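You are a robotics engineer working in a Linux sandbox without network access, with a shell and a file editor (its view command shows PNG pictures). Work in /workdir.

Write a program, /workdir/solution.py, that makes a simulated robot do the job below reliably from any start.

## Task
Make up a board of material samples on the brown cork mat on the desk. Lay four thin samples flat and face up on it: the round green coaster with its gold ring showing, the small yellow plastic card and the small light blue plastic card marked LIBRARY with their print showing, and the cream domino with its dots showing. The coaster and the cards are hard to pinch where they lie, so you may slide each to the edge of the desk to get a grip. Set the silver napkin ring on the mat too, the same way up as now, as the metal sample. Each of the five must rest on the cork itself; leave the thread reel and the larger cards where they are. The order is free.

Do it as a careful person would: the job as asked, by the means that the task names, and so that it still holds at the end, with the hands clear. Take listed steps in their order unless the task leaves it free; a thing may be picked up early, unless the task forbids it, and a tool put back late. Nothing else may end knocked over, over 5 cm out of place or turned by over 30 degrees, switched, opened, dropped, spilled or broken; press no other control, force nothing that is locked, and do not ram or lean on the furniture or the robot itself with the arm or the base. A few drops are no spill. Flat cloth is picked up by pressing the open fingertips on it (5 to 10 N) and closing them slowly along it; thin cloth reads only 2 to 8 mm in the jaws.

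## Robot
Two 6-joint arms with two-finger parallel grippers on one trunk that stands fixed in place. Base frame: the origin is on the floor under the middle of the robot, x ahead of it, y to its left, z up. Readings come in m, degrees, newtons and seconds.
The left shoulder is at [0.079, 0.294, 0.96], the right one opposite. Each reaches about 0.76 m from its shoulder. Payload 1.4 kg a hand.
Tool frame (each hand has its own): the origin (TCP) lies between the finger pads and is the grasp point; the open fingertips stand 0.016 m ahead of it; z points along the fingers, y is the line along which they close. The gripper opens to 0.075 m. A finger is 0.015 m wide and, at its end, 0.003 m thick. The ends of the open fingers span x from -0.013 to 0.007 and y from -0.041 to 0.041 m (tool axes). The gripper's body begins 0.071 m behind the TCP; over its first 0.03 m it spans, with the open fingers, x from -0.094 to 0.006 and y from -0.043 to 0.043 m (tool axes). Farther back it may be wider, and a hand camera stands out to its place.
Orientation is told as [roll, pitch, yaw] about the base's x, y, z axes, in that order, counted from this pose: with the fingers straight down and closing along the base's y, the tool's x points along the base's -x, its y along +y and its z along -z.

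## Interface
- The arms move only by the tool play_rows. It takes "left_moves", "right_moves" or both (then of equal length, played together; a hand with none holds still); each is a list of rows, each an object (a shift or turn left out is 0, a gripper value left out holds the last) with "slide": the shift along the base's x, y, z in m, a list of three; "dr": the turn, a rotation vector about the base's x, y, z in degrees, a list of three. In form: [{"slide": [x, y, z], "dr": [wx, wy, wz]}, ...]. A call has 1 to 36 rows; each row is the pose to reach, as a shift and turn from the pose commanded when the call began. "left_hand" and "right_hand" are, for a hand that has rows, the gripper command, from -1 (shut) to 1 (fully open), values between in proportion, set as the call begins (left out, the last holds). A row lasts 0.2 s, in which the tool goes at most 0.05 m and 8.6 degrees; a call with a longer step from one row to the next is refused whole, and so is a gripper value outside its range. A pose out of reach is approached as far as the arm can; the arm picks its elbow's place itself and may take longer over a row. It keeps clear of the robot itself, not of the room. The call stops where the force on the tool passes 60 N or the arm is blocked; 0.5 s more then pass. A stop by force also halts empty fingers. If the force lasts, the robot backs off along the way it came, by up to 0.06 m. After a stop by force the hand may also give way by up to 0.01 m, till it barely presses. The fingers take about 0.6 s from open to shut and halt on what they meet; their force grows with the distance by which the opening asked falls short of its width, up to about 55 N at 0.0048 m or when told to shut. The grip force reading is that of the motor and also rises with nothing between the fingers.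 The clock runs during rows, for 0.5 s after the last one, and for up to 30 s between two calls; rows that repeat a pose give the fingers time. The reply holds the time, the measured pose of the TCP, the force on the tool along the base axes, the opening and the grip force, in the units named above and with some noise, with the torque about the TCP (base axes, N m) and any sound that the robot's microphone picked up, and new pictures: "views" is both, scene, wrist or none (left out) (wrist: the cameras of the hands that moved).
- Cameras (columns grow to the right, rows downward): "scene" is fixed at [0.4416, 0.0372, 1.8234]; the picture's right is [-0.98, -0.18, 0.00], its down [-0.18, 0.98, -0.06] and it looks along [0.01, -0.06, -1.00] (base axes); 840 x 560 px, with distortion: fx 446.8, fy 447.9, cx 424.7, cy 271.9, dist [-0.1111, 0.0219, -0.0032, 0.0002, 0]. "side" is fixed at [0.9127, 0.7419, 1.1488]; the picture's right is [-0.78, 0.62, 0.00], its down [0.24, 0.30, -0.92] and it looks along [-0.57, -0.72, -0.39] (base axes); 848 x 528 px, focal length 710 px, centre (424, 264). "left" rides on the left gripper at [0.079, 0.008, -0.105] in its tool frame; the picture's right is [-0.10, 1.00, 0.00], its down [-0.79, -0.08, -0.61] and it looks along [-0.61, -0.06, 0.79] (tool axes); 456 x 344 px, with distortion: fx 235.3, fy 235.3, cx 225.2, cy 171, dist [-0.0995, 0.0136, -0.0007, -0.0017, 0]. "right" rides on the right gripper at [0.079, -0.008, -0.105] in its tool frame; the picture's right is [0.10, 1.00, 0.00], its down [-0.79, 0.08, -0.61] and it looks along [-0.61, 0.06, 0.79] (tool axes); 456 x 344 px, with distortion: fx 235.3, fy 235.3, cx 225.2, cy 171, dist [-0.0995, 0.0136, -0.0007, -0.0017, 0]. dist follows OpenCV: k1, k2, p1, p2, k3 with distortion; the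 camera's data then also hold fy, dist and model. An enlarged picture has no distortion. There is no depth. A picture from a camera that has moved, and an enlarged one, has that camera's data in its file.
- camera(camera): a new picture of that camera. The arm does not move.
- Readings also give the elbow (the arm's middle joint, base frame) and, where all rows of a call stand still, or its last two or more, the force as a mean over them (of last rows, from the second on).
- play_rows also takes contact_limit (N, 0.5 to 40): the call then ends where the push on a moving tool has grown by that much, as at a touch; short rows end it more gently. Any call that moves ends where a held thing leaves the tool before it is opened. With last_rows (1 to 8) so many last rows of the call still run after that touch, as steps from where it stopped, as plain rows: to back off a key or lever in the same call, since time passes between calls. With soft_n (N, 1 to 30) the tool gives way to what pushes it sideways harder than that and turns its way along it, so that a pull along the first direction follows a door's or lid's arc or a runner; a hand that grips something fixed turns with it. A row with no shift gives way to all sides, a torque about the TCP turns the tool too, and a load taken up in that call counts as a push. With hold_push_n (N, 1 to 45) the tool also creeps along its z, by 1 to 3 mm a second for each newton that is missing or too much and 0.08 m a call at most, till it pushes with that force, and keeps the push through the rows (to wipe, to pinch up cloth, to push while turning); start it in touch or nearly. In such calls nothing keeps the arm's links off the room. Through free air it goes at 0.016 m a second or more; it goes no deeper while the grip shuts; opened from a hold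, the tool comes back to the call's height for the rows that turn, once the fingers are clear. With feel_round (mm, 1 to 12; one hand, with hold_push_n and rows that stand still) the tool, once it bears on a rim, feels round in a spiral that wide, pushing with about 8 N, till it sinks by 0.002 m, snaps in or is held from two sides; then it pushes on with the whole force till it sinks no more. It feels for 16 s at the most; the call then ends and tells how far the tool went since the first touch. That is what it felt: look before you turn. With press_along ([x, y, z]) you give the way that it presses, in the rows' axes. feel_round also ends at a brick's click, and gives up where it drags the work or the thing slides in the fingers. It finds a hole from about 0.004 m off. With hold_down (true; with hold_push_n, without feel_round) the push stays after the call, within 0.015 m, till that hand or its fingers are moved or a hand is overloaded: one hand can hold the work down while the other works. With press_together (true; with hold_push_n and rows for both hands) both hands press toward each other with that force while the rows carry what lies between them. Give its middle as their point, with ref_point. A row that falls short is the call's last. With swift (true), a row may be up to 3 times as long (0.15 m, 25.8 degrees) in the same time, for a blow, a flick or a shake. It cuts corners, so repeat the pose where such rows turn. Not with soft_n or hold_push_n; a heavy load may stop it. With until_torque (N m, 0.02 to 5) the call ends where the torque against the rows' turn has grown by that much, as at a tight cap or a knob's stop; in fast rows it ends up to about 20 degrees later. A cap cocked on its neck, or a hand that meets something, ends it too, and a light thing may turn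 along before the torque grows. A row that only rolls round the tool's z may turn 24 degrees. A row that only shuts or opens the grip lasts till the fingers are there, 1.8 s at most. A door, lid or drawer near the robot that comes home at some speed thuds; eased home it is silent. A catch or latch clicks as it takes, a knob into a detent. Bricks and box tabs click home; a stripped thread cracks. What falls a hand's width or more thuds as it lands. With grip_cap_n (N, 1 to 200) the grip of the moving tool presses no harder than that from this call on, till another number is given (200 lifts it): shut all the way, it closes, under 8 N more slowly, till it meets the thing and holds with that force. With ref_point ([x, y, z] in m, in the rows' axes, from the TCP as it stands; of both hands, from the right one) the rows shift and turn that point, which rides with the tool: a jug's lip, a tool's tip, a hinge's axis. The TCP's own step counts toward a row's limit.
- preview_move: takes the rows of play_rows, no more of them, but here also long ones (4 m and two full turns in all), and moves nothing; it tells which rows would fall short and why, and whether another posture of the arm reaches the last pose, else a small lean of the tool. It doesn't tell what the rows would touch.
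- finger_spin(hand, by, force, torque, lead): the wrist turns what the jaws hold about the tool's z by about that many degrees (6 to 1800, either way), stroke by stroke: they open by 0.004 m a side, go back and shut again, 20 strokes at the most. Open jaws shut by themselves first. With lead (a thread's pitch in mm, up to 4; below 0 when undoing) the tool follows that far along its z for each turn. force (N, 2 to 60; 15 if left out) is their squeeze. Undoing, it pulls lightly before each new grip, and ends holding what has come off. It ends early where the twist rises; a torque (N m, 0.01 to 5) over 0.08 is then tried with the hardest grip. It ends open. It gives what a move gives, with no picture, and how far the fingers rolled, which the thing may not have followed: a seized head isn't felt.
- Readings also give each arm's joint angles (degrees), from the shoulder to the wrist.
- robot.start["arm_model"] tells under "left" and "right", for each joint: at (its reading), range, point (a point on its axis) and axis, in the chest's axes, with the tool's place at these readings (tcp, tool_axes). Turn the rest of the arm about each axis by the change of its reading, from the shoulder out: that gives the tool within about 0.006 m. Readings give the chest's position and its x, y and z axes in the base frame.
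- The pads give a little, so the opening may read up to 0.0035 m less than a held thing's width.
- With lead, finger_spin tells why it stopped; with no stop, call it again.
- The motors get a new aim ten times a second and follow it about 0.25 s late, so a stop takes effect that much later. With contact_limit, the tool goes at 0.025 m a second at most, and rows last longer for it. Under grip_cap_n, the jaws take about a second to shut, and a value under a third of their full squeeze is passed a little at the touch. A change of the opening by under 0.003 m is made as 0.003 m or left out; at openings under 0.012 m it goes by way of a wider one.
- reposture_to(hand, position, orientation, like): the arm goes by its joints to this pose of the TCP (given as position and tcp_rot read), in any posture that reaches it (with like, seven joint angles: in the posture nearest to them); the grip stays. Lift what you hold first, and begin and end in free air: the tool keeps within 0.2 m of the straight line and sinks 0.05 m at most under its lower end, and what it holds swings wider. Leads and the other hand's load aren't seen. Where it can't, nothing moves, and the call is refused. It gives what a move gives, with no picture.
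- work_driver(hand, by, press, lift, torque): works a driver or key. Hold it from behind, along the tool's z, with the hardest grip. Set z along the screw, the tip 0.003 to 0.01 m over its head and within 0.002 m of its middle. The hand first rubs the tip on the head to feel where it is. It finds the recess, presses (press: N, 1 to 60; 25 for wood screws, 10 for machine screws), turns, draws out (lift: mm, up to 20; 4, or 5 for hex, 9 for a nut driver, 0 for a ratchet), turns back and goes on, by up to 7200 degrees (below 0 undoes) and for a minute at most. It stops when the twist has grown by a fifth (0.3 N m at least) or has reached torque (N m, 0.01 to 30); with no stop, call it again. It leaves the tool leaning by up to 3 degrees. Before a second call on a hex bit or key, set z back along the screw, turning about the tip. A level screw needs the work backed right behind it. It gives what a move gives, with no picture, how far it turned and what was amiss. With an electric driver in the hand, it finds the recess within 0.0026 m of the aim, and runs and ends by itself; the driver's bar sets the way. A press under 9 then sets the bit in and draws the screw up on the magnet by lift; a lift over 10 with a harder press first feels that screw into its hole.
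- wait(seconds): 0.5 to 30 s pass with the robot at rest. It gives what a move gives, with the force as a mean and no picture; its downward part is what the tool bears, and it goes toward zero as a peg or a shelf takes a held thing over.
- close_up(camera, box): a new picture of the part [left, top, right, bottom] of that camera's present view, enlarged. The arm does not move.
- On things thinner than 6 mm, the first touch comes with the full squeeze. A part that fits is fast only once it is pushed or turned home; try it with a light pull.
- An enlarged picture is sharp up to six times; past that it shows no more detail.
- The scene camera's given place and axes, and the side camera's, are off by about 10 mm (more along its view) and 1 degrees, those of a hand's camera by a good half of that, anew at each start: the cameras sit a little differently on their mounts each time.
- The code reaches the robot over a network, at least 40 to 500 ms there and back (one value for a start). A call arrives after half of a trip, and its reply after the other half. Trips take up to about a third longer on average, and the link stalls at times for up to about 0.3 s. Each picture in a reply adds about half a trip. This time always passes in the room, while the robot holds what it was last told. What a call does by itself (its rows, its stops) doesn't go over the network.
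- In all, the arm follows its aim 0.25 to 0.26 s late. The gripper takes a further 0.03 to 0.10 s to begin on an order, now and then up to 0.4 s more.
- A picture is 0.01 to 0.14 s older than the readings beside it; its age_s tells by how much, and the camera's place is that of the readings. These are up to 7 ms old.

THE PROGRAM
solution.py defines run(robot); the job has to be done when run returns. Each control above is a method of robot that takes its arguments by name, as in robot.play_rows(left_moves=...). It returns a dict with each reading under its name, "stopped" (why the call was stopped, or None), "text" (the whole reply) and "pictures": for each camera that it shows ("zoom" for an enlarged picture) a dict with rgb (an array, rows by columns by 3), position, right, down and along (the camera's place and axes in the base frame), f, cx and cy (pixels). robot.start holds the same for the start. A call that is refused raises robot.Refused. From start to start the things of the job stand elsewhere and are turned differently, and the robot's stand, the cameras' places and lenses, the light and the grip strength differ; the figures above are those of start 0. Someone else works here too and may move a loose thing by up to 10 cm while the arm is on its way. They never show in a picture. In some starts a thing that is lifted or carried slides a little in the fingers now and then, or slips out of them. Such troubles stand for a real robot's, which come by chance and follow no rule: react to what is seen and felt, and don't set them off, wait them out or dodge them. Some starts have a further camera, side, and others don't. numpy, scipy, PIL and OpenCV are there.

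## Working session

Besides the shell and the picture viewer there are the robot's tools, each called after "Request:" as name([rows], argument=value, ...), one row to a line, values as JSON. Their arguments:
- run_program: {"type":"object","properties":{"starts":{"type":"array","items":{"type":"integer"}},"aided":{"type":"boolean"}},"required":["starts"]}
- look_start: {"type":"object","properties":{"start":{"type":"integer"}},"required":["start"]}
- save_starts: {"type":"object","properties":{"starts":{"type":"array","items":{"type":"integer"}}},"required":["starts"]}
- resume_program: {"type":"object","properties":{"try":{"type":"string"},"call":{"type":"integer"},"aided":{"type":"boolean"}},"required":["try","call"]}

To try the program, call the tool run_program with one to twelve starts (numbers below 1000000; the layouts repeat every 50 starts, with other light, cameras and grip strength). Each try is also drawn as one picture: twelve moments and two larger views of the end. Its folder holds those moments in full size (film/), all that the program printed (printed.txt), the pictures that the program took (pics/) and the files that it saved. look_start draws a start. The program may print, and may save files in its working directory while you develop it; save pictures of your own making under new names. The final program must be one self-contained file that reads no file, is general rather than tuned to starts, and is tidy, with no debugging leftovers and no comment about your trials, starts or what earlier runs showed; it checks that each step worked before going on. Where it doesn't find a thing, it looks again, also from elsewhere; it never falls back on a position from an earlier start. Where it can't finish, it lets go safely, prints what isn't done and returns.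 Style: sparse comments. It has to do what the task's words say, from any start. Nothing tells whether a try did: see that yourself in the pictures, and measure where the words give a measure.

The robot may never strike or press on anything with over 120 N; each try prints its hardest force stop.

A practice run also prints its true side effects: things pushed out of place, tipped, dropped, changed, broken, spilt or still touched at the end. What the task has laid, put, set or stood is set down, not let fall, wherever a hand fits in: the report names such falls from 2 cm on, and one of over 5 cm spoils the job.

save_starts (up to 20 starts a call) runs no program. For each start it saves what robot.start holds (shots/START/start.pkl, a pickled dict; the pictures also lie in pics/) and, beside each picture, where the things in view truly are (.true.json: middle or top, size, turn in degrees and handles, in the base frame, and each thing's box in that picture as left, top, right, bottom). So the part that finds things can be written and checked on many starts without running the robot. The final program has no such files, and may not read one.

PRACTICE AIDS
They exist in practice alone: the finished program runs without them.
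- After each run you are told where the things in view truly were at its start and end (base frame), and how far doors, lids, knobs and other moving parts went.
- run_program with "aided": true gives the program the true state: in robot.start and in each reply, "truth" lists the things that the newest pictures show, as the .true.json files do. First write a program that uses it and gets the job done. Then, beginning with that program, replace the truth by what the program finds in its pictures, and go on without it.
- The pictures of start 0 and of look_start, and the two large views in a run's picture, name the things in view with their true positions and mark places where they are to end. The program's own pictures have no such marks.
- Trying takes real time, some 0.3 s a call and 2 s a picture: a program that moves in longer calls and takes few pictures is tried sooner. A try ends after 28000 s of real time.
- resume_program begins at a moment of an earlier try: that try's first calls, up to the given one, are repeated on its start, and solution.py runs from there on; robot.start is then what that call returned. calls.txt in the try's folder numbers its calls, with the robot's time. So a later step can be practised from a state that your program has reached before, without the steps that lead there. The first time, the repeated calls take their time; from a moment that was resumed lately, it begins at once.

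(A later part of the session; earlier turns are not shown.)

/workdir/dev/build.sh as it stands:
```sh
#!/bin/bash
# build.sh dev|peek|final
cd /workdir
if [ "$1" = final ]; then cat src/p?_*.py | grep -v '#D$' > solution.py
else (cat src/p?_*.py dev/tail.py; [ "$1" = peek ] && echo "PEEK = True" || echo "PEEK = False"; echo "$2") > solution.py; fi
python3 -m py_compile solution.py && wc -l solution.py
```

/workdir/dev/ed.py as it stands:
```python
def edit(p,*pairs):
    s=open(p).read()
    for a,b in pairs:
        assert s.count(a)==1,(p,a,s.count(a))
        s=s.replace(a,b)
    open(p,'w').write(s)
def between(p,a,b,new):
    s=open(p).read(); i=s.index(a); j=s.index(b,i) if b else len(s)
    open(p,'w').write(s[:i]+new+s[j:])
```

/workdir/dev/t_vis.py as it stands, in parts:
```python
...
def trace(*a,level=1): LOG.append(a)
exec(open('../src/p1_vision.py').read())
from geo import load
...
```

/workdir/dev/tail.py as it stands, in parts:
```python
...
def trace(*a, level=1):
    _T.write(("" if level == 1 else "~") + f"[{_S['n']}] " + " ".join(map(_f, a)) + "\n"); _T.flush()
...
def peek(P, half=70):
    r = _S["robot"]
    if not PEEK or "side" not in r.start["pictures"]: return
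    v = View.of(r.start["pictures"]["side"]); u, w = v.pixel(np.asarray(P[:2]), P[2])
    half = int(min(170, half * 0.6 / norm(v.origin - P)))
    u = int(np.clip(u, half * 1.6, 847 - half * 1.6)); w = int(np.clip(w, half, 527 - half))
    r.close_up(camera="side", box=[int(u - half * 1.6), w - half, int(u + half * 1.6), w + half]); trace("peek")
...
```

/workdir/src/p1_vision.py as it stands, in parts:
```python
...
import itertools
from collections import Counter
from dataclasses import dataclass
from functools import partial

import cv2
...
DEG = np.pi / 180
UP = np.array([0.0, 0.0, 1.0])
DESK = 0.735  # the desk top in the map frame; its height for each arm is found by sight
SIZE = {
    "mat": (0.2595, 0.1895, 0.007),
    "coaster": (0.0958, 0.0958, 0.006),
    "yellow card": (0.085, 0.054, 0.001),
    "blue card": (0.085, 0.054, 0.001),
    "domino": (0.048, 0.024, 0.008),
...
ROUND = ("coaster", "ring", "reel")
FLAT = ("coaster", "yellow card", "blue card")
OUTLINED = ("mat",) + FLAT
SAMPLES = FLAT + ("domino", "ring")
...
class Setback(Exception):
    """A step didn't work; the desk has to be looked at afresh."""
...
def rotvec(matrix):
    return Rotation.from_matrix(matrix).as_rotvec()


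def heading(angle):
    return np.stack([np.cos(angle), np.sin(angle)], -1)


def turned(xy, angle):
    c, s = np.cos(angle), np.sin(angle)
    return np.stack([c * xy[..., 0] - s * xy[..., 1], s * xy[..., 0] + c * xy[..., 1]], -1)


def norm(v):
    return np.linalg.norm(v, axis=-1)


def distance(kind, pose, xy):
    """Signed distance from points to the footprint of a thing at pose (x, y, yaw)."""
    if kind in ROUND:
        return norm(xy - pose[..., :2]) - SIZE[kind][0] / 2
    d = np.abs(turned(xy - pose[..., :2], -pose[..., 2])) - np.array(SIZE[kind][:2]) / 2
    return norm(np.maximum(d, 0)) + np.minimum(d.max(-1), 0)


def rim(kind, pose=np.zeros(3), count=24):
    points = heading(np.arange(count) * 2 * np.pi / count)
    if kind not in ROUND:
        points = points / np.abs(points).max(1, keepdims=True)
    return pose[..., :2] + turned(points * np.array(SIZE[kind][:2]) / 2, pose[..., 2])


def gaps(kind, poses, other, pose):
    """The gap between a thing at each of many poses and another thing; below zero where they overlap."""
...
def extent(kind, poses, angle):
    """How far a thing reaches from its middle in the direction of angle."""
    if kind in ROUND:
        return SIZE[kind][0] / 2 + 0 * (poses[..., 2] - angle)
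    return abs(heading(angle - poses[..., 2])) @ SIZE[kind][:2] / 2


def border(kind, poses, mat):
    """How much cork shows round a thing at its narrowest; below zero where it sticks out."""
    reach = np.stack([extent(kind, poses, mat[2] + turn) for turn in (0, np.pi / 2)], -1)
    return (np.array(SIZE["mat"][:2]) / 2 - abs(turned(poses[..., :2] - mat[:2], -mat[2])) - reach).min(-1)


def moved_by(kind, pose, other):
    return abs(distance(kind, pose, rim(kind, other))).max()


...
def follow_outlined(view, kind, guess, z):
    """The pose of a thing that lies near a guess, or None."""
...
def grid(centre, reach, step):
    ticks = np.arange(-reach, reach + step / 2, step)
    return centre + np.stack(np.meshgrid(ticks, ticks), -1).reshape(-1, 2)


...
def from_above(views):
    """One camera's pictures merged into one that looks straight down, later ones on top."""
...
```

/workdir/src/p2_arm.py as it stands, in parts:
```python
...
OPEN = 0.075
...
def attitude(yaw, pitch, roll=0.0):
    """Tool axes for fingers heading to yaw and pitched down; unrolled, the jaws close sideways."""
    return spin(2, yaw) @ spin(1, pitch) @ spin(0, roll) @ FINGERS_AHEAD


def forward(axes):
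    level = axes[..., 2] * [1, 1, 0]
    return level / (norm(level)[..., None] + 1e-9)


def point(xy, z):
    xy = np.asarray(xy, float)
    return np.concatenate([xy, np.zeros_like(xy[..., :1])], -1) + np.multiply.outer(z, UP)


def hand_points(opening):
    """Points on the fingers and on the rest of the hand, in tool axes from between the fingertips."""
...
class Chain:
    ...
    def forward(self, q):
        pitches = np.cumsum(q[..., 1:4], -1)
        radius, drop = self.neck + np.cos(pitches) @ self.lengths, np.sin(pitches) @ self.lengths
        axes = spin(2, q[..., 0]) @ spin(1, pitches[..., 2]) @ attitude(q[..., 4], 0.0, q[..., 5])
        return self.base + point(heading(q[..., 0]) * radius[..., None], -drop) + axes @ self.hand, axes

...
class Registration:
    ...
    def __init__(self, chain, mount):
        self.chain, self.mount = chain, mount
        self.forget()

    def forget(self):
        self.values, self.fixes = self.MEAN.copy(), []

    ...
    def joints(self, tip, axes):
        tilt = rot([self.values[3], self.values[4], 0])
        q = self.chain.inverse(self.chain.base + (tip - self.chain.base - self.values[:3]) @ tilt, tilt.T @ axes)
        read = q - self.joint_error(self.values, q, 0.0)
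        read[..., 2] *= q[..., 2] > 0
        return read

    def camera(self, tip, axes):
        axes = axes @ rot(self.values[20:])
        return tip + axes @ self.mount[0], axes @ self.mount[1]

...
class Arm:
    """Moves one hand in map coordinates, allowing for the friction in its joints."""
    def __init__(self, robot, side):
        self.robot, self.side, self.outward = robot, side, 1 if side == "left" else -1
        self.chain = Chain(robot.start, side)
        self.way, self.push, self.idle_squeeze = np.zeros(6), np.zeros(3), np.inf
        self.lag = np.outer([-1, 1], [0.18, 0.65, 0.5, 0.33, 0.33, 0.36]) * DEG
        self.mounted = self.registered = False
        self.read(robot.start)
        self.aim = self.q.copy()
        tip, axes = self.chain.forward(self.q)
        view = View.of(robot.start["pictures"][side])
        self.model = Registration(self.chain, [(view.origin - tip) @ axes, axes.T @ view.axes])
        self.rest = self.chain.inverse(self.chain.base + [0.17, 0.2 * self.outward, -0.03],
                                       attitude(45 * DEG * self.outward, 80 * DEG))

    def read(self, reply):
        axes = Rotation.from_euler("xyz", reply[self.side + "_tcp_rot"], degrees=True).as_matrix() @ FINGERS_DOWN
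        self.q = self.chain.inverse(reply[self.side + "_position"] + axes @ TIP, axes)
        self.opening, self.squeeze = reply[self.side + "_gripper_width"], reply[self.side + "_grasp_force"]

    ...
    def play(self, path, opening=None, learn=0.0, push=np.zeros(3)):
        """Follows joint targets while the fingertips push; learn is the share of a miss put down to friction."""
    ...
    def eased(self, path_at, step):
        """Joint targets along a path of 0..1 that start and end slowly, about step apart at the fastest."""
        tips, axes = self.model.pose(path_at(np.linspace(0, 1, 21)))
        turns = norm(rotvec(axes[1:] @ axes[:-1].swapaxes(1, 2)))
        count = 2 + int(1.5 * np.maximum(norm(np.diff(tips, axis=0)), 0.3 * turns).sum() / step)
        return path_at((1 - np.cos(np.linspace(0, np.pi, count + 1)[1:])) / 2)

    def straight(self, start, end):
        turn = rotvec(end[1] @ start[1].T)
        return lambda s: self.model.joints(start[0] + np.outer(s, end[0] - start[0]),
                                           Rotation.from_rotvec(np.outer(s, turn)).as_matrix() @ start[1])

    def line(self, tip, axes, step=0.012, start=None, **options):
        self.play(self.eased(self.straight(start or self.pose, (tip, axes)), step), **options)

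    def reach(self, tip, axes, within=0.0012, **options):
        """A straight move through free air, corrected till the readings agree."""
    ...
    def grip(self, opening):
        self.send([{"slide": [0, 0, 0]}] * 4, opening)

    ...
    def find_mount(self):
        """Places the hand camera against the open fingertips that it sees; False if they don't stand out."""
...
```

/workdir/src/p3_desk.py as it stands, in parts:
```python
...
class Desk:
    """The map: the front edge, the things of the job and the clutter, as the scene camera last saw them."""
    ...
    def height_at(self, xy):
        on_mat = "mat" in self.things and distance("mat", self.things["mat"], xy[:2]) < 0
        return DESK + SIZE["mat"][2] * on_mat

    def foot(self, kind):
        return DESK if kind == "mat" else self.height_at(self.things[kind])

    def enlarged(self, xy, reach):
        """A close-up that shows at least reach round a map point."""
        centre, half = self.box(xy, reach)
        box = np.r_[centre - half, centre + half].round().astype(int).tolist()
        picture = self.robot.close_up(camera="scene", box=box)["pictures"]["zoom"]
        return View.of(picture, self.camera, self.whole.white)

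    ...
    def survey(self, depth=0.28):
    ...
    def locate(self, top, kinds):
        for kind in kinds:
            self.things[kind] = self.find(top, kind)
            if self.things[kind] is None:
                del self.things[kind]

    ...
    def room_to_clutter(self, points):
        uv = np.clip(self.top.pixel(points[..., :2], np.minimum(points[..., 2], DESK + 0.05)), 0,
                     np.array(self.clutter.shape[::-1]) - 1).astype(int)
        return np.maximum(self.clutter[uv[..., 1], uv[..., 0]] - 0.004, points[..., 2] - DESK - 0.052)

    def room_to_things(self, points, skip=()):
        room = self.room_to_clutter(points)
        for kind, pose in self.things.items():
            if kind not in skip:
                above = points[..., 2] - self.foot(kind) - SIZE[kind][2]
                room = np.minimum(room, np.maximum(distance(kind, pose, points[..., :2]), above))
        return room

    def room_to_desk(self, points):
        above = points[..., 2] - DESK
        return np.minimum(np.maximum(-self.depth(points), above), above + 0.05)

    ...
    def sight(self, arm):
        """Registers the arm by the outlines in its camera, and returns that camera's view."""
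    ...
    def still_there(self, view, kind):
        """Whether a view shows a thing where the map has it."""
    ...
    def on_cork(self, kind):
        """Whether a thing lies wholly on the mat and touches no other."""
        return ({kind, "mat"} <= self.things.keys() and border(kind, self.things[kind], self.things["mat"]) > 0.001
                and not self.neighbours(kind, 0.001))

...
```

```bash
cd /workdir && cat > src/p4_plan.py <<'E'
# ---------------------------------------------------------------- planning

SLACK = 4 * DEG
TOUCH = 30 * DEG  # a pinched thing's slope when its far side meets the mat
LOOSE = 0.03  # the opening that lets a pinched thing slide off the under finger
REACH = {"coaster": 0.725, "yellow card": 0.715, "blue card": 0.715, "domino": 0.65, "ring": 0.65}


def combinations(*ranges):
    return [axis.ravel() for axis in np.meshgrid(*ranges, indexing="ij")]


def approach(tip, axes, height=0.05):
    return tip + height * UP - 0.6 * height * axes[..., 2] * [1, 1, 0], axes


def grasp_height(kind, pitch):
    """The fingertips' height over the foot of a thing that is held by its sides."""
    return (0.006 if kind == "ring" else 0.0) + 0.005 * np.cos(pitch)


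def inset(desk, kind):
    """How far inside the edge the middle of an overhanging thing is to stay."""
    return max(0.010, extent(kind, desk.things[kind], np.arctan2(desk.inward[1], desk.inward[0])) - 0.03)


@dataclass
class Hold:
    """How a hand stands to a thing: fingertips at offset and heading at turn in the thing's own axes."""
    kind: str
    offset: np.ndarray
    turn: float
    pitch: float
    roll: float
    score: float

    def at(self, pose, z, pitch=None):
        return (point(pose[..., :2] + turned(self.offset, pose[..., 2]), z),
                attitude(pose[..., 2] + self.turn, self.pitch if pitch is None else pitch, self.roll))

    def underside(self):
        """The held thing's lower rim, in tool axes from the fingertips."""
        flat = self.kind in FLAT
        tip, axes = self.at(np.zeros(3), SIZE[self.kind][2] / 2 if flat else grasp_height(self.kind, self.pitch),
                            0.0 if flat else self.pitch)
        return (point(rim(self.kind, count=64), 0.0) - tip) @ axes

    @property
    def ahead(self):
        """How far a pinched thing stands out beyond the fingertips."""
        return self.underside()[:, 2].max()

    @property
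    def bite(self):
        """How far a pinched thing reaches into the jaws."""
        edge = self.underside()
        return -edge[(edge[:, 0] < 0.009) & (edge[:, 0] > edge[:, 2] - 0.008), 2].min(initial=0)

    @property
    def width(self):
        return SIZE[self.kind][2] if self.kind in FLAT else 2 * extent(self.kind, np.zeros(3), self.turn + np.pi / 2)

    def touching(self, pose, level):
        """The hand's pose when the held thing first meets a surface."""
        if self.kind not in FLAT:
            return self.at(pose, level + grasp_height(self.kind, self.pitch))
        tip, axes = self.at(pose, level + self.ahead * np.sin(TOUCH) + self.width / 2 * np.cos(TOUCH), TOUCH)
        return tip + (self.ahead * (1 - np.cos(TOUCH)) + self.width / 2 * np.sin(TOUCH)) * forward(axes), axes

    def releasing(self, pose, level, pitch, withdrawn=False):
        """The hand's pose with the under fingertip just off the surface, beneath a thing's near side or behind it."""
        tip, axes = self.at(pose, level + 0.004, pitch)
        tip += (LOOSE / 2 + 0.003) * axes[..., 1] * np.sign(axes[..., 2:, 1])
        return tip - (self.bite + 0.016 if withdrawn else 0.003) * forward(axes), axes


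def best_clear(score, room_of, wanted, least, batch=120):
    """The index and worth of the best candidate once the room round it counts too; None if all are too tight."""
    order = np.argsort(-score)[:np.isfinite(score).sum()]
    best = None
    for first in range(0, len(order), batch):
        some = order[first:first + batch]
        if best and best[1] >= score[some[0]]:
            break
        room = room_of(some)
        worth = np.where(room > least, score[some] - np.maximum(1 - room / wanted, 0), -np.inf)
        if worth.max() > (best[1] if best else -np.inf):
            best = some[worth.argmax()], worth.max()
    return best


def strain(arm, tip, axes):
    """A cost for a stretched elbow and a rolled wrist."""
    q = arm.model.joints(tip, axes)
    return 3 * np.maximum(1 - q[..., 2] / (55 * DEG), 0) ** 2 + abs(q[..., 5]) / 4


def plan_pinch(desk, arm, kind, pose):
    """The best way to take a thing that overhangs the edge by its faces."""
    across = np.arctan2(desk.inward[1], desk.inward[0])
    yaw, pitch, roll, aside = combinations(across + np.arange(-56, 57, 8) * DEG, np.arange(10, 41, 5) * DEG,
                                           [-np.pi / 2, np.pi / 2], np.arange(-0.04, 0.041, 0.005))
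    axes, level = attitude(yaw, pitch, roll), attitude(yaw, 0.0, roll)[:, :2].swapaxes(1, 2)
    face = hand_points(0)[0]
    face = face[face[:, 1] == 0]
    standoff = 0.0035 + (face[face[:, 2] > -0.03] @ axes[:, :2].swapaxes(1, 2) @ desk.inward).max(1)
    xy = pose[:2] - np.outer(desk.depth(pose) + standoff, desk.inward) + np.outer(aside, turned(desk.inward, np.pi / 2))
    pad = np.column_stack(combinations(np.linspace(-0.009, 0.007, 5), [0], np.linspace(-0.022, 0, 8)))
    overlap = np.clip(0.3 - distance(kind, pose, xy[:, None] + pad @ level) / 0.004, 0, 1).mean(1)
    lever = turned(pose[:2] - xy, -yaw)
    tips = point(xy, DESK - 0.003)
    behind = tips - 0.05 * forward(axes)
    slack = np.min([arm.slack(tip, axes) for tip in (tips, behind, behind + 0.08 * UP, tips + 0.06 * UP)], 0)
    score = overlap - abs(lever[:, 1]) / 0.08 - pitch / (80 * DEG)
    score[(slack < SLACK) | (overlap < 0.35)] = -np.inf
    best = best_clear(score, lambda i: np.minimum(desk.room(tips[i], axes[i], 0.04, (kind,)),
                                                  desk.room(behind[i], axes[i], 0.02, (kind,))), 0.015, 0.003)
    if best is None:
        return None
    i, worth = best
    return Hold(kind, turned(xy[i] - pose[:2], -pose[2]), yaw[i] - pose[2], pitch[i], roll[i], worth)


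def plan_grasp(desk, arm, kind, pose, turns):
    """The best way to take the domino or the ring by its sides."""
    turn, pitch, back = combinations(turns, np.arange(44, 91, 2) * DEG, [0.0] if kind in ROUND else [-0.008, 0, 0.008])
    width = 2 * extent(kind, np.zeros(3), turn + np.pi / 2)
    lead = 0.012 * np.cos(pitch) if kind in ROUND else 0.004 * np.cos(pitch) - back * (width < 0.03)
    offset = lead[:, None] * heading(turn)
    tips = point(pose[:2] + turned(offset, pose[2]), desk.height_at(pose) + grasp_height(kind, pitch))
    axes = attitude(pose[2] + turn, pitch)
    slack = np.minimum(arm.slack(tips, axes), arm.slack(*approach(tips, axes, 0.07)))
    score = -abs(pitch - 62 * DEG) / (40 * DEG) - width / 0.1 - strain(arm, tips, axes) - abs(back) / 0.08
    score[slack < SLACK] = -np.inf
    skip = (kind, "mat") if desk.height_at(pose) > DESK else (kind,)
    best = best_clear(score, lambda some: np.array([desk.room(tips[i], axes[i], width[i] + 0.018, skip) for i in some]),
                      0.014, 0.001)
    return best and Hold(kind, offset[best[0]], turn[best[0]], pitch[best[0]], 0.0, best[1])


def plan_holds(desk, arm, kind, pose):
    """Ways to pick a thing up, the best first."""
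    if kind in FLAT:
        holds = [plan_pinch(desk, arm, kind, pose)]
    else:
        turns = np.arange(0, 360, 6 if kind in ROUND else 90).reshape(4, -1) * DEG
        holds = [plan_grasp(desk, arm, kind, pose, quarter) for quarter in turns]
    return sorted(filter(None, holds), key=lambda hold: -hold.score)


def along(stops, step):
    return np.vstack([np.linspace(a, b, 2 + int(norm(b - a) / step)) for a, b in zip(stops, stops[1:])])


def path_gap(desk, kind, stops):
    """The least gap to other things on a slide through stops, forgiving those that are tight at its start."""
    poses = along(stops, 0.006)
    lines = [gaps(kind, poses, other, pose) for other, pose in desk.things.items()
             if other != kind and not (other == "mat" and desk.height_at(stops[-1]) > DESK)]
    lines.append(desk.room_to_clutter(point(rim(kind, poses[:, None]), DESK)).min(1))
    return min((line + np.maximum(0.012 - line[0] - 0.25 * norm(poses - poses[0]), 0)).min() for line in lines)


def plan_press(desk, arm, kind, stops):
    """How the shut fingertips can bear on a thing all along a slide through stops."""
    pose = stops[0]
    yaw, pitch, roll = combinations(np.arange(-90, 91, 10) * DEG, np.arange(30, 91, 5) * DEG, [-np.pi / 2, 0, np.pi / 2])
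    axes = attitude(yaw, pitch, roll)
    supported = desk.things["mat"][:2] - pose[:2] if desk.height_at(stops[-1]) > DESK else desk.inward
    spot = 0.012 * (kind in FLAT) * supported / max(norm(supported), 0.05)
    lead = spot + (0.004 * (roll == 0) * np.minimum(3 * np.cos(pitch), 1))[:, None] * heading(yaw)
    tips = point(along(stops, 0.03)[:, None, :2] + lead, desk.height_at(pose) + SIZE[kind][2])
    slack = np.minimum(arm.slack(tips - 0.01 * UP, axes), arm.slack(*approach(tips, axes))).min(0)
    score = -abs(pitch - 70 * DEG) / (50 * DEG) - abs(roll) / 3 - strain(arm, tips, axes).max(0)
    score[slack < SLACK] = -np.inf
    best = best_clear(score, lambda i: desk.room(tips[:, i], axes[i], 0, (kind, "mat")).min(0), 0.015, -0.001, 30)
    if best is None:
        return None
    i, worth = best
    return Hold(kind, turned(lead[i], -pose[2]), yaw[i] - pose[2], pitch[i], roll[i], worth)


def plan_slide_to_edge(desk, arm, kind):
    """The stops and the press of the best slide to a place where the thing can be pinched."""
    pose = desk.things[kind]
    nearest = pose - np.r_[(desk.depth(pose) - inset(desk, kind)) * desk.inward, 0]
    best, plan = -np.inf, None
    for aside in sorted(np.arange(-0.24, 0.241, 0.015), key=abs):
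        end = nearest + np.r_[aside * turned(desk.inward, np.pi / 2), 0]
        if 0.85 - norm(end - pose) / 0.6 < best:
            break
        routes = [[pose, end]]
        if path_gap(desk, kind, routes[0]) < 0.008:
            routes += [[pose, np.r_[xy, pose[2]], end] for xy in grid((pose + end)[:2] / 2, 0.09, 0.03)
                       if desk.depth(xy) > 0.03]
        rooms = np.array([path_gap(desk, kind, stops) for stops in routes])
        worth = [-norm(np.diff(stops, axis=0)).sum() / 0.6 - 0.1 * (len(stops) - 2) for stops in routes]
        worth = np.where(rooms > 0.003, worth - np.maximum(1 - rooms / 0.012, 0), -np.inf)
        if worth.max() + 0.85 <= best:
            continue
        pinch = plan_pinch(desk, arm, kind, end)
        if pinch and worth.max() + pinch.score > best:
            press = plan_press(desk, arm, kind, routes[worth.argmax()])
            if press:
                best, plan = worth.max() + pinch.score, (routes[worth.argmax()], press)
    return plan


def plan_shift(desk, arm, kind, ends, suits=lambda end: True):
    """The stops and the press of a straight slide to the first of some ends that will do."""
    for end in ends:
        stops = [desk.things[kind], end]
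        press = path_gap(desk, kind, stops) > 0.002 and suits(end) and plan_press(desk, arm, kind, stops)
        if press:
            return stops, press
    return None


def plan_nudge(desk, arm, kind):
    """A slide that brings a thing which lies partly on the cork wholly onto it."""
    pose = desk.things[kind]
    ends = point(grid(pose[:2], 0.15, 0.004), pose[2])
    room = np.min([border(kind, ends, other) if name == "mat" else gaps(kind, ends, name, other)
                   for name, other in desk.things.items() if name != kind], 0)
    order = np.argsort(0.05 * norm(ends - pose) - np.minimum(room, 0.012))
    return plan_shift(desk, arm, kind, ends[order][room[order] > 0.003][:300:3])


def plan_fetch(desk, arm, kind):
    """A slide that brings the domino to where it can be grasped."""
    pose = desk.things[kind]
    ends = point(grid(pose[:2], 0.12, 0.03), pose[2])
    ends = ends[(desk.depth(ends) > 0.06) & (norm(ends - pose) > 0.02) & (norm(ends[:, :2] - arm.chain.base[:2]) < 0.63)]
    ends = ends[gaps(kind, ends, "mat", desk.things["mat"]) > 0.01]
    return plan_shift(desk, arm, kind, ends[np.argsort(norm(ends - pose))], lambda end: plan_holds(desk, arm, kind, end))


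def plan_place(desk, arm, hold, yaw, later):
    """The pose on the mat and the hand's pitch that leave the most room all round, also for the later things."""
    mat, top = desk.things["mat"], DESK + SIZE["mat"][2]
    spots = np.column_stack(combinations(np.linspace(-0.108, 0.108, 37), np.linspace(-0.072, 0.072, 25)))
    spots = mat[:2] + turned(spots, mat[2])
    flat = hold.kind in FLAT

    def crowding(room):
        return np.exp(-np.maximum(room, -0.03) / 0.006)

    def choices(kind, yaws):
        poses = np.column_stack([np.repeat(spots, len(yaws), 0), np.tile(yaws, len(spots))])
        rooms = [border(kind, poses, mat) + 0.001, desk.depth(poses) - extent(kind, poses, 0.0) + 0.015]
        rooms += [gaps(kind, poses, other, pose) for other, pose in desk.things.items()
                  if other not in ("mat", hold.kind) and (kind == hold.kind or other not in later)]
        keep = np.min(rooms, 0) > 0.003
        return poses[keep], crowding(np.array(rooms)).sum(0)[keep]

    def stations(poses, pitch):
        releases = [hold.releasing(poses, top, pitch, withdrawn) for withdrawn in (False, True) if flat]
        return [hold.touching(poses, top)] + releases

    def costs(kind, layout):
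        return options[kind][1] + sum(crowding(gaps(kind, options[kind][0], other, options[other][0][i]))
                                      for other, i in layout.items() if other != kind)

    def room(some):
        return np.min([desk.room(tips, axes, LOOSE if flat else hold.width + 0.012, (hold.kind, "mat"))
                       for tips, axes in stations(poses[some], pitches[some])], 0)

    poses, cost = choices(hold.kind, np.arange(-90, 91, 7.5) * DEG - hold.turn)
    pitches = np.full(len(poses), np.nan)
    for pitch in np.array([44, 49, 54]) * DEG if flat else [hold.pitch]:
        slack = np.min([arm.slack(tips + lift * UP, axes) for tips, axes in stations(poses, pitch) for lift in (0, 0.03)], 0)
        pitches[slack > SLACK + 3 * DEG] = pitch
    cost = np.where(np.isnan(pitches), np.inf, cost + flat * (54 * DEG - pitches))
    cost += 0.03 * np.arccos(np.cos(poses[:, 2] - yaw)) + 0.1 * strain(arm, *stations(poses, 54 * DEG)[flat])
    if not np.isfinite(cost).any():
        return None
    options = {hold.kind: (poses, cost)}
    for kind, arms in later.items():
        others, other_cost = choices(kind, mat[2] + np.array([0] if kind in ROUND else [0, np.pi / 2]))
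        if len(others):
            away = np.min([norm(others[:, :2] - other.chain.base[:2]) for other in arms], 0)
            options[kind] = others, other_cost + crowding(REACH[kind] + 0.005 - away)

    random, layouts = np.random.default_rng(0), []
    for _ in range(1 + 12 * len(later)):
        layout = {kind: random.integers(len(option[0])) for kind, option in options.items()}
        for kind in 4 * list(random.permutation(list(options))):
            layout[kind] = costs(kind, layout).argmin()
        layouts.append((sum(costs(kind, layout)[i] + options[kind][1][i] for kind, i in layout.items()), layout))
    total, layout = min(layouts, key=lambda entry: entry[0])
    best = best_clear(-2 * costs(hold.kind, layout), room, 0.006, -0.001)
    trace("layout", total / 2, best, {k: options[k][0][i].round(3) for k, i in layout.items()}, level=2)  #D
    return best and (poses[best[0]], pitches[best[0]])


def plan_carry(desk, arm, hold, tip, axes):
    """Joint targets that keep a held thing low and over the desk, and clear of what is in the way."""
    start, frame = arm.pose
    turn = rotvec(axes @ frame.T)
    count = 4 + int(max(norm(tip - start), 0.2 * norm(turn)) / 0.016)
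    s = (1 - np.cos(np.linspace(0, np.pi, count)))[:, None] / 2
    frames = Rotation.from_rotvec(s * turn).as_matrix() @ frame
    load = hold.underside()[::2]
    load = np.vstack([load, (load[::2] + load.mean(0)) / 2]) @ frames.swapaxes(1, 2)
    lifts = np.r_[np.arange(0, 0.02, 0.004), np.arange(0.02, 0.09, 0.01)]
    best, plan = np.inf, None
    for bulge in grid(np.zeros(2), 0.6, 0.3) * norm(tip - start):
        tips = start + s * (tip - start) + 2 * s * (1 - s) * point(bulge, 0.0)
        raised = tips + lifts[:, None, None] * UP
        under = raised[:, :, None] + load
        room = np.minimum(desk.room_to_things(under), under[..., 2] - DESK).min(-1)
        clear = np.minimum(room, desk.room(raised, frames, hold.width)) > 0.008
        lift = lifts[np.minimum((~clear).sum(0), len(lifts) - 1)]
        lift = (lift - 0.7 * np.maximum(norm(tips[:, None] - tips) - 0.02, 0)).max(1)
        path = arm.model.joints(tips + np.outer(lift, UP), frames)
        brink = np.clip(1 - desk.depth(under[0].mean(1)) / 0.05, 0, 2)
        over = desk.room_to_things(point(under[0, ..., :2], DESK), ("mat",)).min(1) < 0
        cost = (norm(np.diff(tips, axis=0)) * (1 + lift / 0.01 + 8 * brink + 2 * over)[1:]).sum()
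        if arm.chain.slack(path).min() > 1.5 * DEG and cost < best:
            best, plan = cost, np.vstack([path[:1], path])
    if plan is None:
        raise Setback(f"there is no way to carry the {hold.kind}")
    return plan


E
cat > src/p5_job.py <<'E'
# ---------------------------------------------------------------- the job

PRESS = 3.5  # newtons on a thing that is slid
ROUNDS = 40


class Job:
    def __init__(self, robot):
        self.robot, self.desk = robot, Desk(robot)
        self.arms = [Arm(robot, "left"), Arm(robot, "right")]
        self.tries, self.slides, self.doubted, self.latest = Counter(), Counter(), {}, None

    # Getting about

    def travel(self, arm, goal, opening):
        """Swings the empty hand to goal joints, arching over what is in the way."""
        def path_at(s):
            return arm.q + np.outer(s, goal - arm.q) - np.outer(np.sin(np.pi * s), [0, arch, 0, 0, 0, 0])

        s = np.linspace(0, 1, 31)
        for arch in np.arange(0, 25, 3) * DEG:
            if self.desk.clutter is None:
                break
            tips, axes = arm.model.pose(path_at(s))
            fingers = tips[:, None] + hand_points(OPEN)[0] @ axes.swapaxes(1, 2)
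            room = np.minimum(self.desk.room(tips, axes, OPEN), self.desk.room_to_desk(fingers).min(1))
            wanted = np.minimum(0.03, np.minimum(room[0] + 0.05 * s, room[-1] + 0.05 * (1 - s)) - 0.004)
            if (room > wanted).all() and arm.chain.slack(path_at(s)).min() > 0:
                break
        trace("travel", arm.side, goal / DEG, "arch", arch / DEG, level=1 if arch > 0.3 else 2)  #D
        arm.play(arm.eased(path_at, 0.04), opening, learn=0.15)

    def park(self, arm):
        tip, axes = arm.pose
        if tip[2] < DESK + 0.045:
            if abs(axes[2, 1]) > 0.7 and self.desk.depth(tip) < 0.005 and arm.opening > 0.01:
                arm.line(tip - (0.045 + self.desk.depth(tip)) * forward(axes), axes)
            arm.line(*approach(*arm.pose), step=0.025)
        if abs(arm.q - arm.rest).max() > 4 * DEG:
            self.travel(arm, arm.rest, OPEN)

    def hover(self, arm, kind, tip, axes, opening):
        self.travel(arm, arm.model.joints(tip, axes), opening)
        self.confirm(self.desk.sight(arm), kind)

    # Looking

    def confirm(self, view, kind):
        """Stops a step whose thing seems to have moved, unless the scene camera has since shown it unmoved."""
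        pose = self.desk.things[kind]
        if self.desk.still_there(view, kind) or kind in self.doubted and moved_by(kind, pose, self.doubted[kind]) < 0.002:
            return
        self.doubted[kind] = pose
        raise Setback(f"the {kind} isn't where it was")

    def viewpoints(self, arm, targets):
        """Joints from which the hand camera faces one of some map points, with that point's index and distance."""
        yaw, pitch, roll, away, target = combinations(np.arange(-75, 76, 15) * DEG, np.arange(25, 91, 13) * DEG,
                                                      np.arange(-90, 91, 45) * DEG, [0.27, 0.34, 0.42], range(len(targets)))
        axes = attitude(yaw, pitch, roll)
        gaze = axes @ arm.model.mount[1] @ [0, -0.35, 0.94]
        tips = point(np.array(targets)[target, :2], DESK) - away[:, None] * gaze - axes @ arm.model.mount[0]
        qs = arm.model.joints(tips, axes)
        usable = (arm.chain.slack(qs) > 8 * DEG) & (tips[:, 2] > DESK + 0.125) & (gaze[:, 2] < -0.6)
        usable &= (tips[:, 1] * arm.outward > -0.12) & (tips[:, 0] > 0.33) & (qs[:, 1] > -115 * DEG)
        return qs[usable], target[usable], away[usable]

    def register(self, arm):
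        """Shows the hand camera the mat and the flat things from many postures."""
        desk = self.desk
        marks = {kind: desk.things[kind] for kind in OUTLINED if kind in desk.things}
        qs, target, away = self.viewpoints(arm, [pose for kind, pose in marks.items()
                                                 if kind == "mat" or self.arms_for(kind)[0] is arm])
        arm.model.forget()
        visited = [(away - abs(qs[:, 4:]).sum(1) - 10 * target).argmax()]
        while len(arm.model.fixes) < 8:
            if len(visited) > 16:
                raise Setback(f"the {arm.side} arm couldn't be registered to the desk")
            self.travel(arm, qs[visited[-1]], OPEN)
            arm.mounted = arm.mounted or arm.find_mount()
            if arm.mounted or len(visited) > 7:
                desk.sight(arm)
            novelty = norm((qs[:, None] - qs[visited]) * [2, 1, 1, 1, 1, 0.7]).min(1)
            visited.append((novelty - 10 * target * (len(arm.model.fixes) < 3)).argmax())
        self.travel(arm, arm.rest, 0)
        arm.idle_squeeze = arm.squeeze
        desk.survey()
        trace("registered", arm.model.values[:3] * 1000, arm.model.values[3:] / DEG, arm.idle_squeeze)  #D
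        if any(moved_by(kind, pose, desk.things.get(kind, pose)) > 0.003 for kind, pose in marks.items()):
            raise Setback("things moved while the arm was registered")
        arm.registered = True

    def missing(self):
        return [kind for kind in ("mat",) + SAMPLES if kind not in self.desk.things]

    def search(self, arm):
        """Looks for the missing things with a hand camera."""
        desk = self.desk
        for y, depth in itertools.product(np.array([0.02, 0.24, 0.46]) * arm.outward, (0.08, 0.22)):
            target = np.array([(desk.offset + depth - desk.inward[1] * y) / desk.inward[0], y])
            qs, _, away = self.viewpoints(arm, [target])
            if self.missing() and len(qs):
                steepness = -(arm.model.pose(qs)[1] @ arm.model.mount[1] @ [0, -0.35, 0.94])[:, 2]
                self.travel(arm, qs[(steepness - away - 0.1 * abs(qs[:, 5])).argmax()], 0)
                desk.locate(from_above([desk.sight(arm)]), self.missing())
                trace("search", self.missing())  #D
        self.park(arm)

    def look(self):
        for arm in self.arms:
            self.park(arm)
        self.desk.survey()
        if self.missing():
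            self.desk.survey(0.42)
        for arm in self.arms:
            if not arm.registered and "mat" in self.desk.things:
                self.register(arm)
        for arm in self.arms:
            if arm.registered and self.missing() and self.tries["search"] < 4:
                self.search(arm)
        self.tries["search"] += bool(self.missing())

    # Handling

    def slide(self, arm, stops, press):
        """Drags a thing through stops under the shut fingertips."""
        desk, kind = self.desk, press.kind
        z = max(map(desk.height_at, stops)) + SIZE[kind][2] + 0.004 * np.cos(press.pitch)
        tips, axes = press.at(np.array(stops), z)
        axes = axes[0]
        trace("SLIDE", kind, arm.side, np.array(stops)[:, :2].ravel(), np.array([stops[0][2] + press.turn, press.pitch, press.roll]) / DEG, press.score)  #D
        self.hover(arm, kind, *approach(tips[0], axes), 0)
        arm.reach(tips[0] + 0.008 * UP, axes, within=0.002)
        down = -PRESS * (1 + 0.3 * min(self.slides[kind], 3)) * UP
        arm.line(tips[0], axes, step=0.004)
        arm.line(tips[0] - 0.001 * UP, axes, start=(tips[0], axes), push=down)
        trace("pressed", (arm.pose[0] - tips[0]) * 1000)  #D
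        peek(tips[0])  #D
        self.confirm(arm.view(), kind)
        self.slides[kind] += 1
        last = tips[-1] - tips[-2]
        short = [tips[-1] - last * left / norm(last) for left in (0.035, 0.012, 0.004) if left < norm(last) - 0.003]
        aim, trail = tips[0], np.zeros(3)
        for goal in [*tips[1:-1], *short, tips[-1]]:
            way = (goal + trail - aim) / (norm(goal + trail - aim) + 1e-9)
            arm.line(goal + trail, axes, step=0.008, start=(aim, axes), push=down + 0.3 * norm(down) * way)
            aim = goal + trail
            trace("slid", (arm.pose[0] - goal) * 1000, trail * 1000)  #D
            trail = np.clip(trail + 0.7 * (goal - arm.pose[0]) * [1, 1, 0], -0.012, 0.012)
        peek(tips[-1])  #D
        arm.line(arm.pose[0] + 0.015 * UP, arm.pose[1], step=0.008)

    def pinch(self, arm, hold):
        """Takes an overhanging thing by its faces and tips it up about its far side."""
        rise = hold.bite * np.tan(hold.pitch)
        tip, axes = hold.at(self.desk.things[hold.kind], DESK + (hold.width - rise) / 2)
        behind = tip - min(hold.bite + 0.018, 0.05) * forward(axes)
        snug = rise * np.cos(hold.pitch) + hold.width
        trace("PINCH", hold.kind, arm.side, "depth", self.desk.depth(self.desk.things[hold.kind]), "bite", hold.bite, hold.pitch / DEG, hold.score, arm.model.joints(tip, axes) / DEG)  #D
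        self.hover(arm, hold.kind, behind + 0.08 * UP, axes, OPEN)
        arm.reach(behind, axes, within=0.003, opening=snug + 0.026, step=0.02)
        arm.reach(tip, axes, within=0.0015)
        peek(tip)  #D
        arm.grip(max(snug + 0.005, 0.013))
        lifted = point(tip[:2], DESK + hold.width / 2 + hold.ahead * np.sin(hold.pitch))
        arm.play(arm.straight(arm.pose, (lifted, axes))(np.array([0.6, 0.9, 1, 1, 1])), opening=0)
        peek(tip)  #D
        trace("pinched", arm.opening, arm.squeeze, (arm.pose[0] - lifted) * 1000)  #D
        arm.line(lifted + point(0.02 * self.desk.inward, 0.009), axes)

    def grasp(self, arm, hold):
        """Takes the domino or the ring by its sides."""
        kind = hold.kind
        tip, axes = hold.touching(self.desk.things[kind], self.desk.foot(kind))
        trace("GRASP", kind, arm.side, hold.width, hold.pitch / DEG, hold.score, arm.model.joints(tip, axes) / DEG)  #D
        self.hover(arm, kind, *approach(tip, axes, 0.07), hold.width + 0.018)
        arm.reach(tip + (SIZE[kind][2] + 0.004) * UP, axes, within=0.002)
        arm.line(tip - 0.002 * UP, axes, step=0.006)
        trace("lowered", (arm.pose[0] - tip) * 1000)  #D
        arm.grip(0)
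        peek(tip)  #D
        trace("grasped", arm.opening, arm.squeeze, (arm.pose[0] - tip) * 1000)  #D
        if abs(arm.opening + 0.001 - hold.width) > 0.004:
            arm.grip(hold.width + 0.018)
            raise Setback(f"the {kind} wasn't caught squarely")
        arm.line(tip + 0.012 * UP, axes)

    def recheck(self, arm, hold):
        """Looks at the held thing and the mat; True if either has shifted enough to plan afresh."""
        desk, (tip, axes) = self.desk, arm.pose
        view = desk.enlarged(desk.things["mat"][:2], 0.2)
        shifted = not desk.still_there(view, "mat")
        if shifted:
            known = dict(desk.things)
            desk.survey()
            desk.things = {kind: desk.things.get(kind, pose) for kind, pose in known.items()}
            shifted = moved_by("mat", known["mat"], desk.things["mat"]) > 0.003
        if hold.kind in FLAT:
            level_tip, level_axes = hold.at(np.zeros(3), DESK + hold.width / 2, 0.0)
            levelling = level_axes @ axes.T
            view.origin, view.axes = level_tip + levelling @ (view.origin - tip), levelling @ view.axes
            seen = follow_outlined(view, hold.kind, np.zeros(3), DESK)
            if seen is not None:
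                seen[2] *= hold.kind not in ROUND
                hold.offset, hold.turn = turned(hold.offset - seen[:2], -seen[2]), hold.turn - seen[2]
                shifted |= moved_by(hold.kind, np.zeros(3), seen) > 0.005
        return shifted

    def set_down(self, arm, hold, pose, pitch):
        """Lowers the held thing till it touches; a pinched one then slides off the steepened under finger."""
        level = self.desk.height_at(pose)
        tip, axes = hold.touching(pose, level)
        trace("SET", hold.kind, pose, pitch / DEG, arm.model.joints(tip, axes) / DEG)  #D
        arm.reach(tip + 0.006 * UP, axes, within=0.002)
        arm.line(tip - 0.001 * UP, axes, step=0.004)
        peek(tip)  #D
        if hold.kind in FLAT:
            arm.line(*hold.releasing(pose, level, pitch), opening=LOOSE, step=0.025)
            trace("  lowered", (arm.pose[0] - hold.releasing(pose, level, pitch)[0]) * 1000)  #D
            peek(tip)  #D
            arm.line(*hold.releasing(pose, level, pitch, withdrawn=True), step=0.006)
            peek(tip)  #D
        else:
            arm.grip(hold.width + 0.012)
            arm.line(tip + 0.035 * UP, axes)

    def deliver(self, arm, hold, place):
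        """Picks a thing up and puts it on the mat; if that fails, it is put down where it is."""
        desk = self.desk
        try:
            (self.pinch if hold.kind in FLAT else self.grasp)(arm, hold)
            del desk.things[hold.kind]
            self.slides[hold.kind] = 0
            for _ in range(3):
                if not arm.holds():
                    raise Setback(f"the {hold.kind} isn't in the fingers")
                tip, axes = hold.touching(place[0], DESK + SIZE["mat"][2])
                arm.play(plan_carry(desk, arm, hold, tip + 0.01 * UP, axes), learn=0.3)
                if not self.recheck(arm, hold):
                    return self.set_down(arm, hold, *place)
                place = plan_place(desk, arm, hold, place[0][2], self.later(hold.kind))
                if place is None:
                    break
            raise Setback(f"there is no place for the {hold.kind}")
        except Setback:
            if arm.holds():
                trace("PUT DOWN")  #D
                tip, axes = arm.pose
                level = axes @ attitude(0.0, np.arcsin(-axes[2, 2]), hold.roll).T
                yaw = np.arctan2(level[1, 0], level[0, 0]) - hold.turn
                xy = tip[:2] - turned(hold.offset, yaw)
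                self.set_down(arm, hold, np.r_[xy + max(0.06 - desk.depth(xy), 0) * desk.inward, yaw], 45 * DEG)
            raise

    # Choosing

    def arms_for(self, kind):
        """The arms that may reach a thing, the nearer one first."""
        away = [norm(self.desk.things[kind][:2] - arm.chain.base[:2]) for arm in self.arms]
        return [self.arms[i] for i in np.argsort(away) if away[i] <= max(min(away), REACH[kind])]

    def pending(self):
        return [kind for kind in SAMPLES if not self.desk.on_cork(kind)]

    def later(self, kind):
        return {other: self.arms_for(other)[:1] if other in self.desk.things else self.arms
                for other in self.pending() if other != kind}

    def next_step(self, arm, kind):
        """What an arm can do to bring a thing nearer its place, as a function; None if nothing."""
        desk, pose = self.desk, self.desk.things[kind]
        astride = kind != "ring" and gaps(kind, pose, "mat", desk.things["mat"]) < -0.015
        slide = astride and plan_nudge(desk, arm, kind)
        if not slide and (kind not in FLAT or desk.depth(pose) < inset(desk, kind) + 0.002 + 0.002 * self.slides[kind]):
            for hold in plan_holds(desk, arm, kind, pose):
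                place = plan_place(desk, arm, hold, pose[2], self.later(kind))
                if place:
                    return partial(self.deliver, arm, hold, place)
        if not slide and kind != "ring":
            slide = (plan_slide_to_edge if kind in FLAT else plan_fetch)(desk, arm, kind)
        return partial(self.slide, arm, *slide) if slide else None

    def advance(self):
        """Takes one step with one of the things that aren't in place; False if there is none to take."""
        desk = self.desk
        seen = [kind for kind in self.pending() if {kind, "mat"} <= desk.things.keys()]
        for kind in sorted(seen, key=lambda kind: (self.tries[kind] // 5, kind != self.latest)):
            for arm in self.arms_for(kind):
                step = self.next_step(arm, kind)
                if step:
                    self.tries[kind] += 1
                    self.latest = kind
                    step()
                    return True
                trace("NO STEP", kind, arm.side)  #D
        return False

    def work(self):
        idle = 0
        for turn in range(ROUNDS + 1):
            try:
                self.look()
                if not self.pending() or turn == ROUNDS or idle == 3:
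                    break
                idle = 0 if self.advance() else idle + 1
            except (Setback, self.robot.Refused) as setback:
                trace("SETBACK", setback)  #D
                print(f"Looking again: {setback}.")
        for kind in self.pending():
            print(f"Not done: the {kind} " + ("isn't in place on the mat." if kind in self.desk.things else "wasn't found."))


def run(robot):
    Job(robot).work()
E
python3 - <<'E'
exec(open('dev/ed.py').read())
edit('src/p1_vision.py',("from dataclasses import dataclass\n","from collections import Counter\nfrom dataclasses import dataclass\nfrom functools import partial\n"))
edit('src/p2_arm.py',("""        self.chain, self.mount = chain, mount
        self.values""","""        self.chain, self.mount = chain, mount
        self.forget()

    def forget(self):
        self.values"""),
("        self.read(robot.start)\n","        self.mounted = self.registered = False\n        self.read(robot.start)\n"))
E
dev/build.sh peek "ROUNDS = 14"
```

```text
1606 solution.py
```

Request:
run_program(starts=[0,1], aided=true)

```text
start 0: the program ran to its end; ended at 578 s after 362 calls; force stops 0; side effects: none; picture: runs/008_start0/film.png
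truly, at the start (base frame, m): coaster middle [0.555, -0.132, 0.739], turned 90.0 degrees; cork mat middle [0.533, 0.127, 0.739], turned -84.0 degrees; expired card middle [0.526, -0.356, 0.736], turned 12.0 degrees; expired card middle [0.462, 0.38, 0.736], turned 26.0 degrees; domino middle [0.706, -0.109, 0.74], turned 115.0 degrees; napkin ring middle [0.593, 0.345, 0.75], turned 139.0 degrees
truly, at the end (base frame, m): coaster middle [0.58, 0.068, 0.746], turned 132.0 degrees; cork mat middle [0.533, 0.127, 0.739], turned -84.0 degrees; expired card middle [0.51, 0.144, 0.743], turned 26.0 degrees; expired card middle [0.487, 0.204, 0.743], turned 17.0 degrees; domino middle [0.491, 0.044, 0.747], turned 112.0 degrees; napkin ring middle [0.569, 0.222, 0.757], turned 110.0 degrees
truly, parts that move: label printer power button slides from 0 (shut) to 2 (open) mm: -0 at the start, -0 to -0 on the way, -0 at the end; label printer z key slides from 0 (shut) to 2 (open) mm: -0 at the start, -0 to -0 on the way, -0 at the end; label printer x key slides from 0 (shut) to 2 (open) mm: -0 at the start, -0 to -0 on the way, -0 at the end; label printer a key slides from 0 (shut) to 2 (open) mm: -0 at the start, -0 to -0 on the way, -0 at the end; label printer clear button slides from 0 (shut) to 2 (open) mm: -0 at the start, -0 to -0 on the way, -0 at the end; label printer c key slides from 0 (shut) to 2 (open) mm: -0 at the start, -0 to -0 on the way, -0 at the end; label printer s key slides from 0 (shut) to 2 (open) mm: -0 at the start, -0 to -0 on the way, -0 at the end; label printer v key slides from 0 (shut) to 2 (open) mm: -0 at the start, -0 to -0 on the way, -0 at the end
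Looking again: the domino isn't where it was.
Looking again: the domino isn't where it was.

start 1: the program ran to its end; ended at 529 s after 298 calls; force stops 0; side effects: none; picture: runs/008_start1/film.png
truly, at the start (base frame, m): coaster middle [0.513, -0.153, 0.731], turned 146.0 degrees; cork mat middle [0.542, 0.214, 0.731], turned 15.0 degrees; expired card middle [0.464, -0.301, 0.728], turned -92.0 degrees; expired card middle [0.474, 0.424, 0.728], turned 75.0 degrees; domino middle [0.65, -0.103, 0.732], turned -70.0 degrees; napkin ring middle [0.65, 0.441, 0.742], turned 151.0 degrees; thread reel middle [0.627, -0.273, 0.75], turned 177.0 degrees; recipe card middle [0.712, -0.387, 0.728], turned -90.0 degrees; lesson bill middle [0.714, -0.577, 0.728], turned -99.0 degrees
truly, at the end (base frame, m): coaster middle [0.477, 0.244, 0.738], turned -120.0 degrees; cork mat middle [0.534, 0.214, 0.731], turned 15.0 degrees; expired card middle [0.537, 0.174, 0.735], turned 6.0 degrees; expired card middle [0.626, 0.204, 0.735], turned 98.0 degrees; domino middle [0.45, 0.144, 0.739], turned -75.0 degrees; napkin ring middle [0.604, 0.287, 0.749], turned 146.0 degrees
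truly, parts that move: label printer power button slides from 0 (shut) to 2 (open) mm: -0 at the start, -0 to -0 on the way, -0 at the end; battery tester test button slides from 0 (shut) to 2 (open) mm: -0 at the start, -0 to -0 on the way, -0 at the end; label printer z key slides from 0 (shut) to 2 (open) mm: -0 at the start, -0 to -0 on the way, -0 at the end; label printer clear button slides from 0 (shut) to 2 (open) mm: -0 at the start, -0 to -0 on the way, -0 at the end; label printer x key slides from 0 (shut) to 2 (open) mm: -0 at the start, -0 to -0 on the way, -0 at the end; label printer c key slides from 0 (shut) to 2 (open) mm: -0 at the start, -0 to -0 on the way, -0 at the end; label printer v key slides from 0 (shut) to 2 (open) mm: -0 at the start, -0 to -0 on the way, -0 at the end; label printer a key slides from 0 (shut) to 2 (open) mm: -0 at the start, -0 to -0 on the way, -0 at the end
Looking again: the blue card isn't where it was.
```

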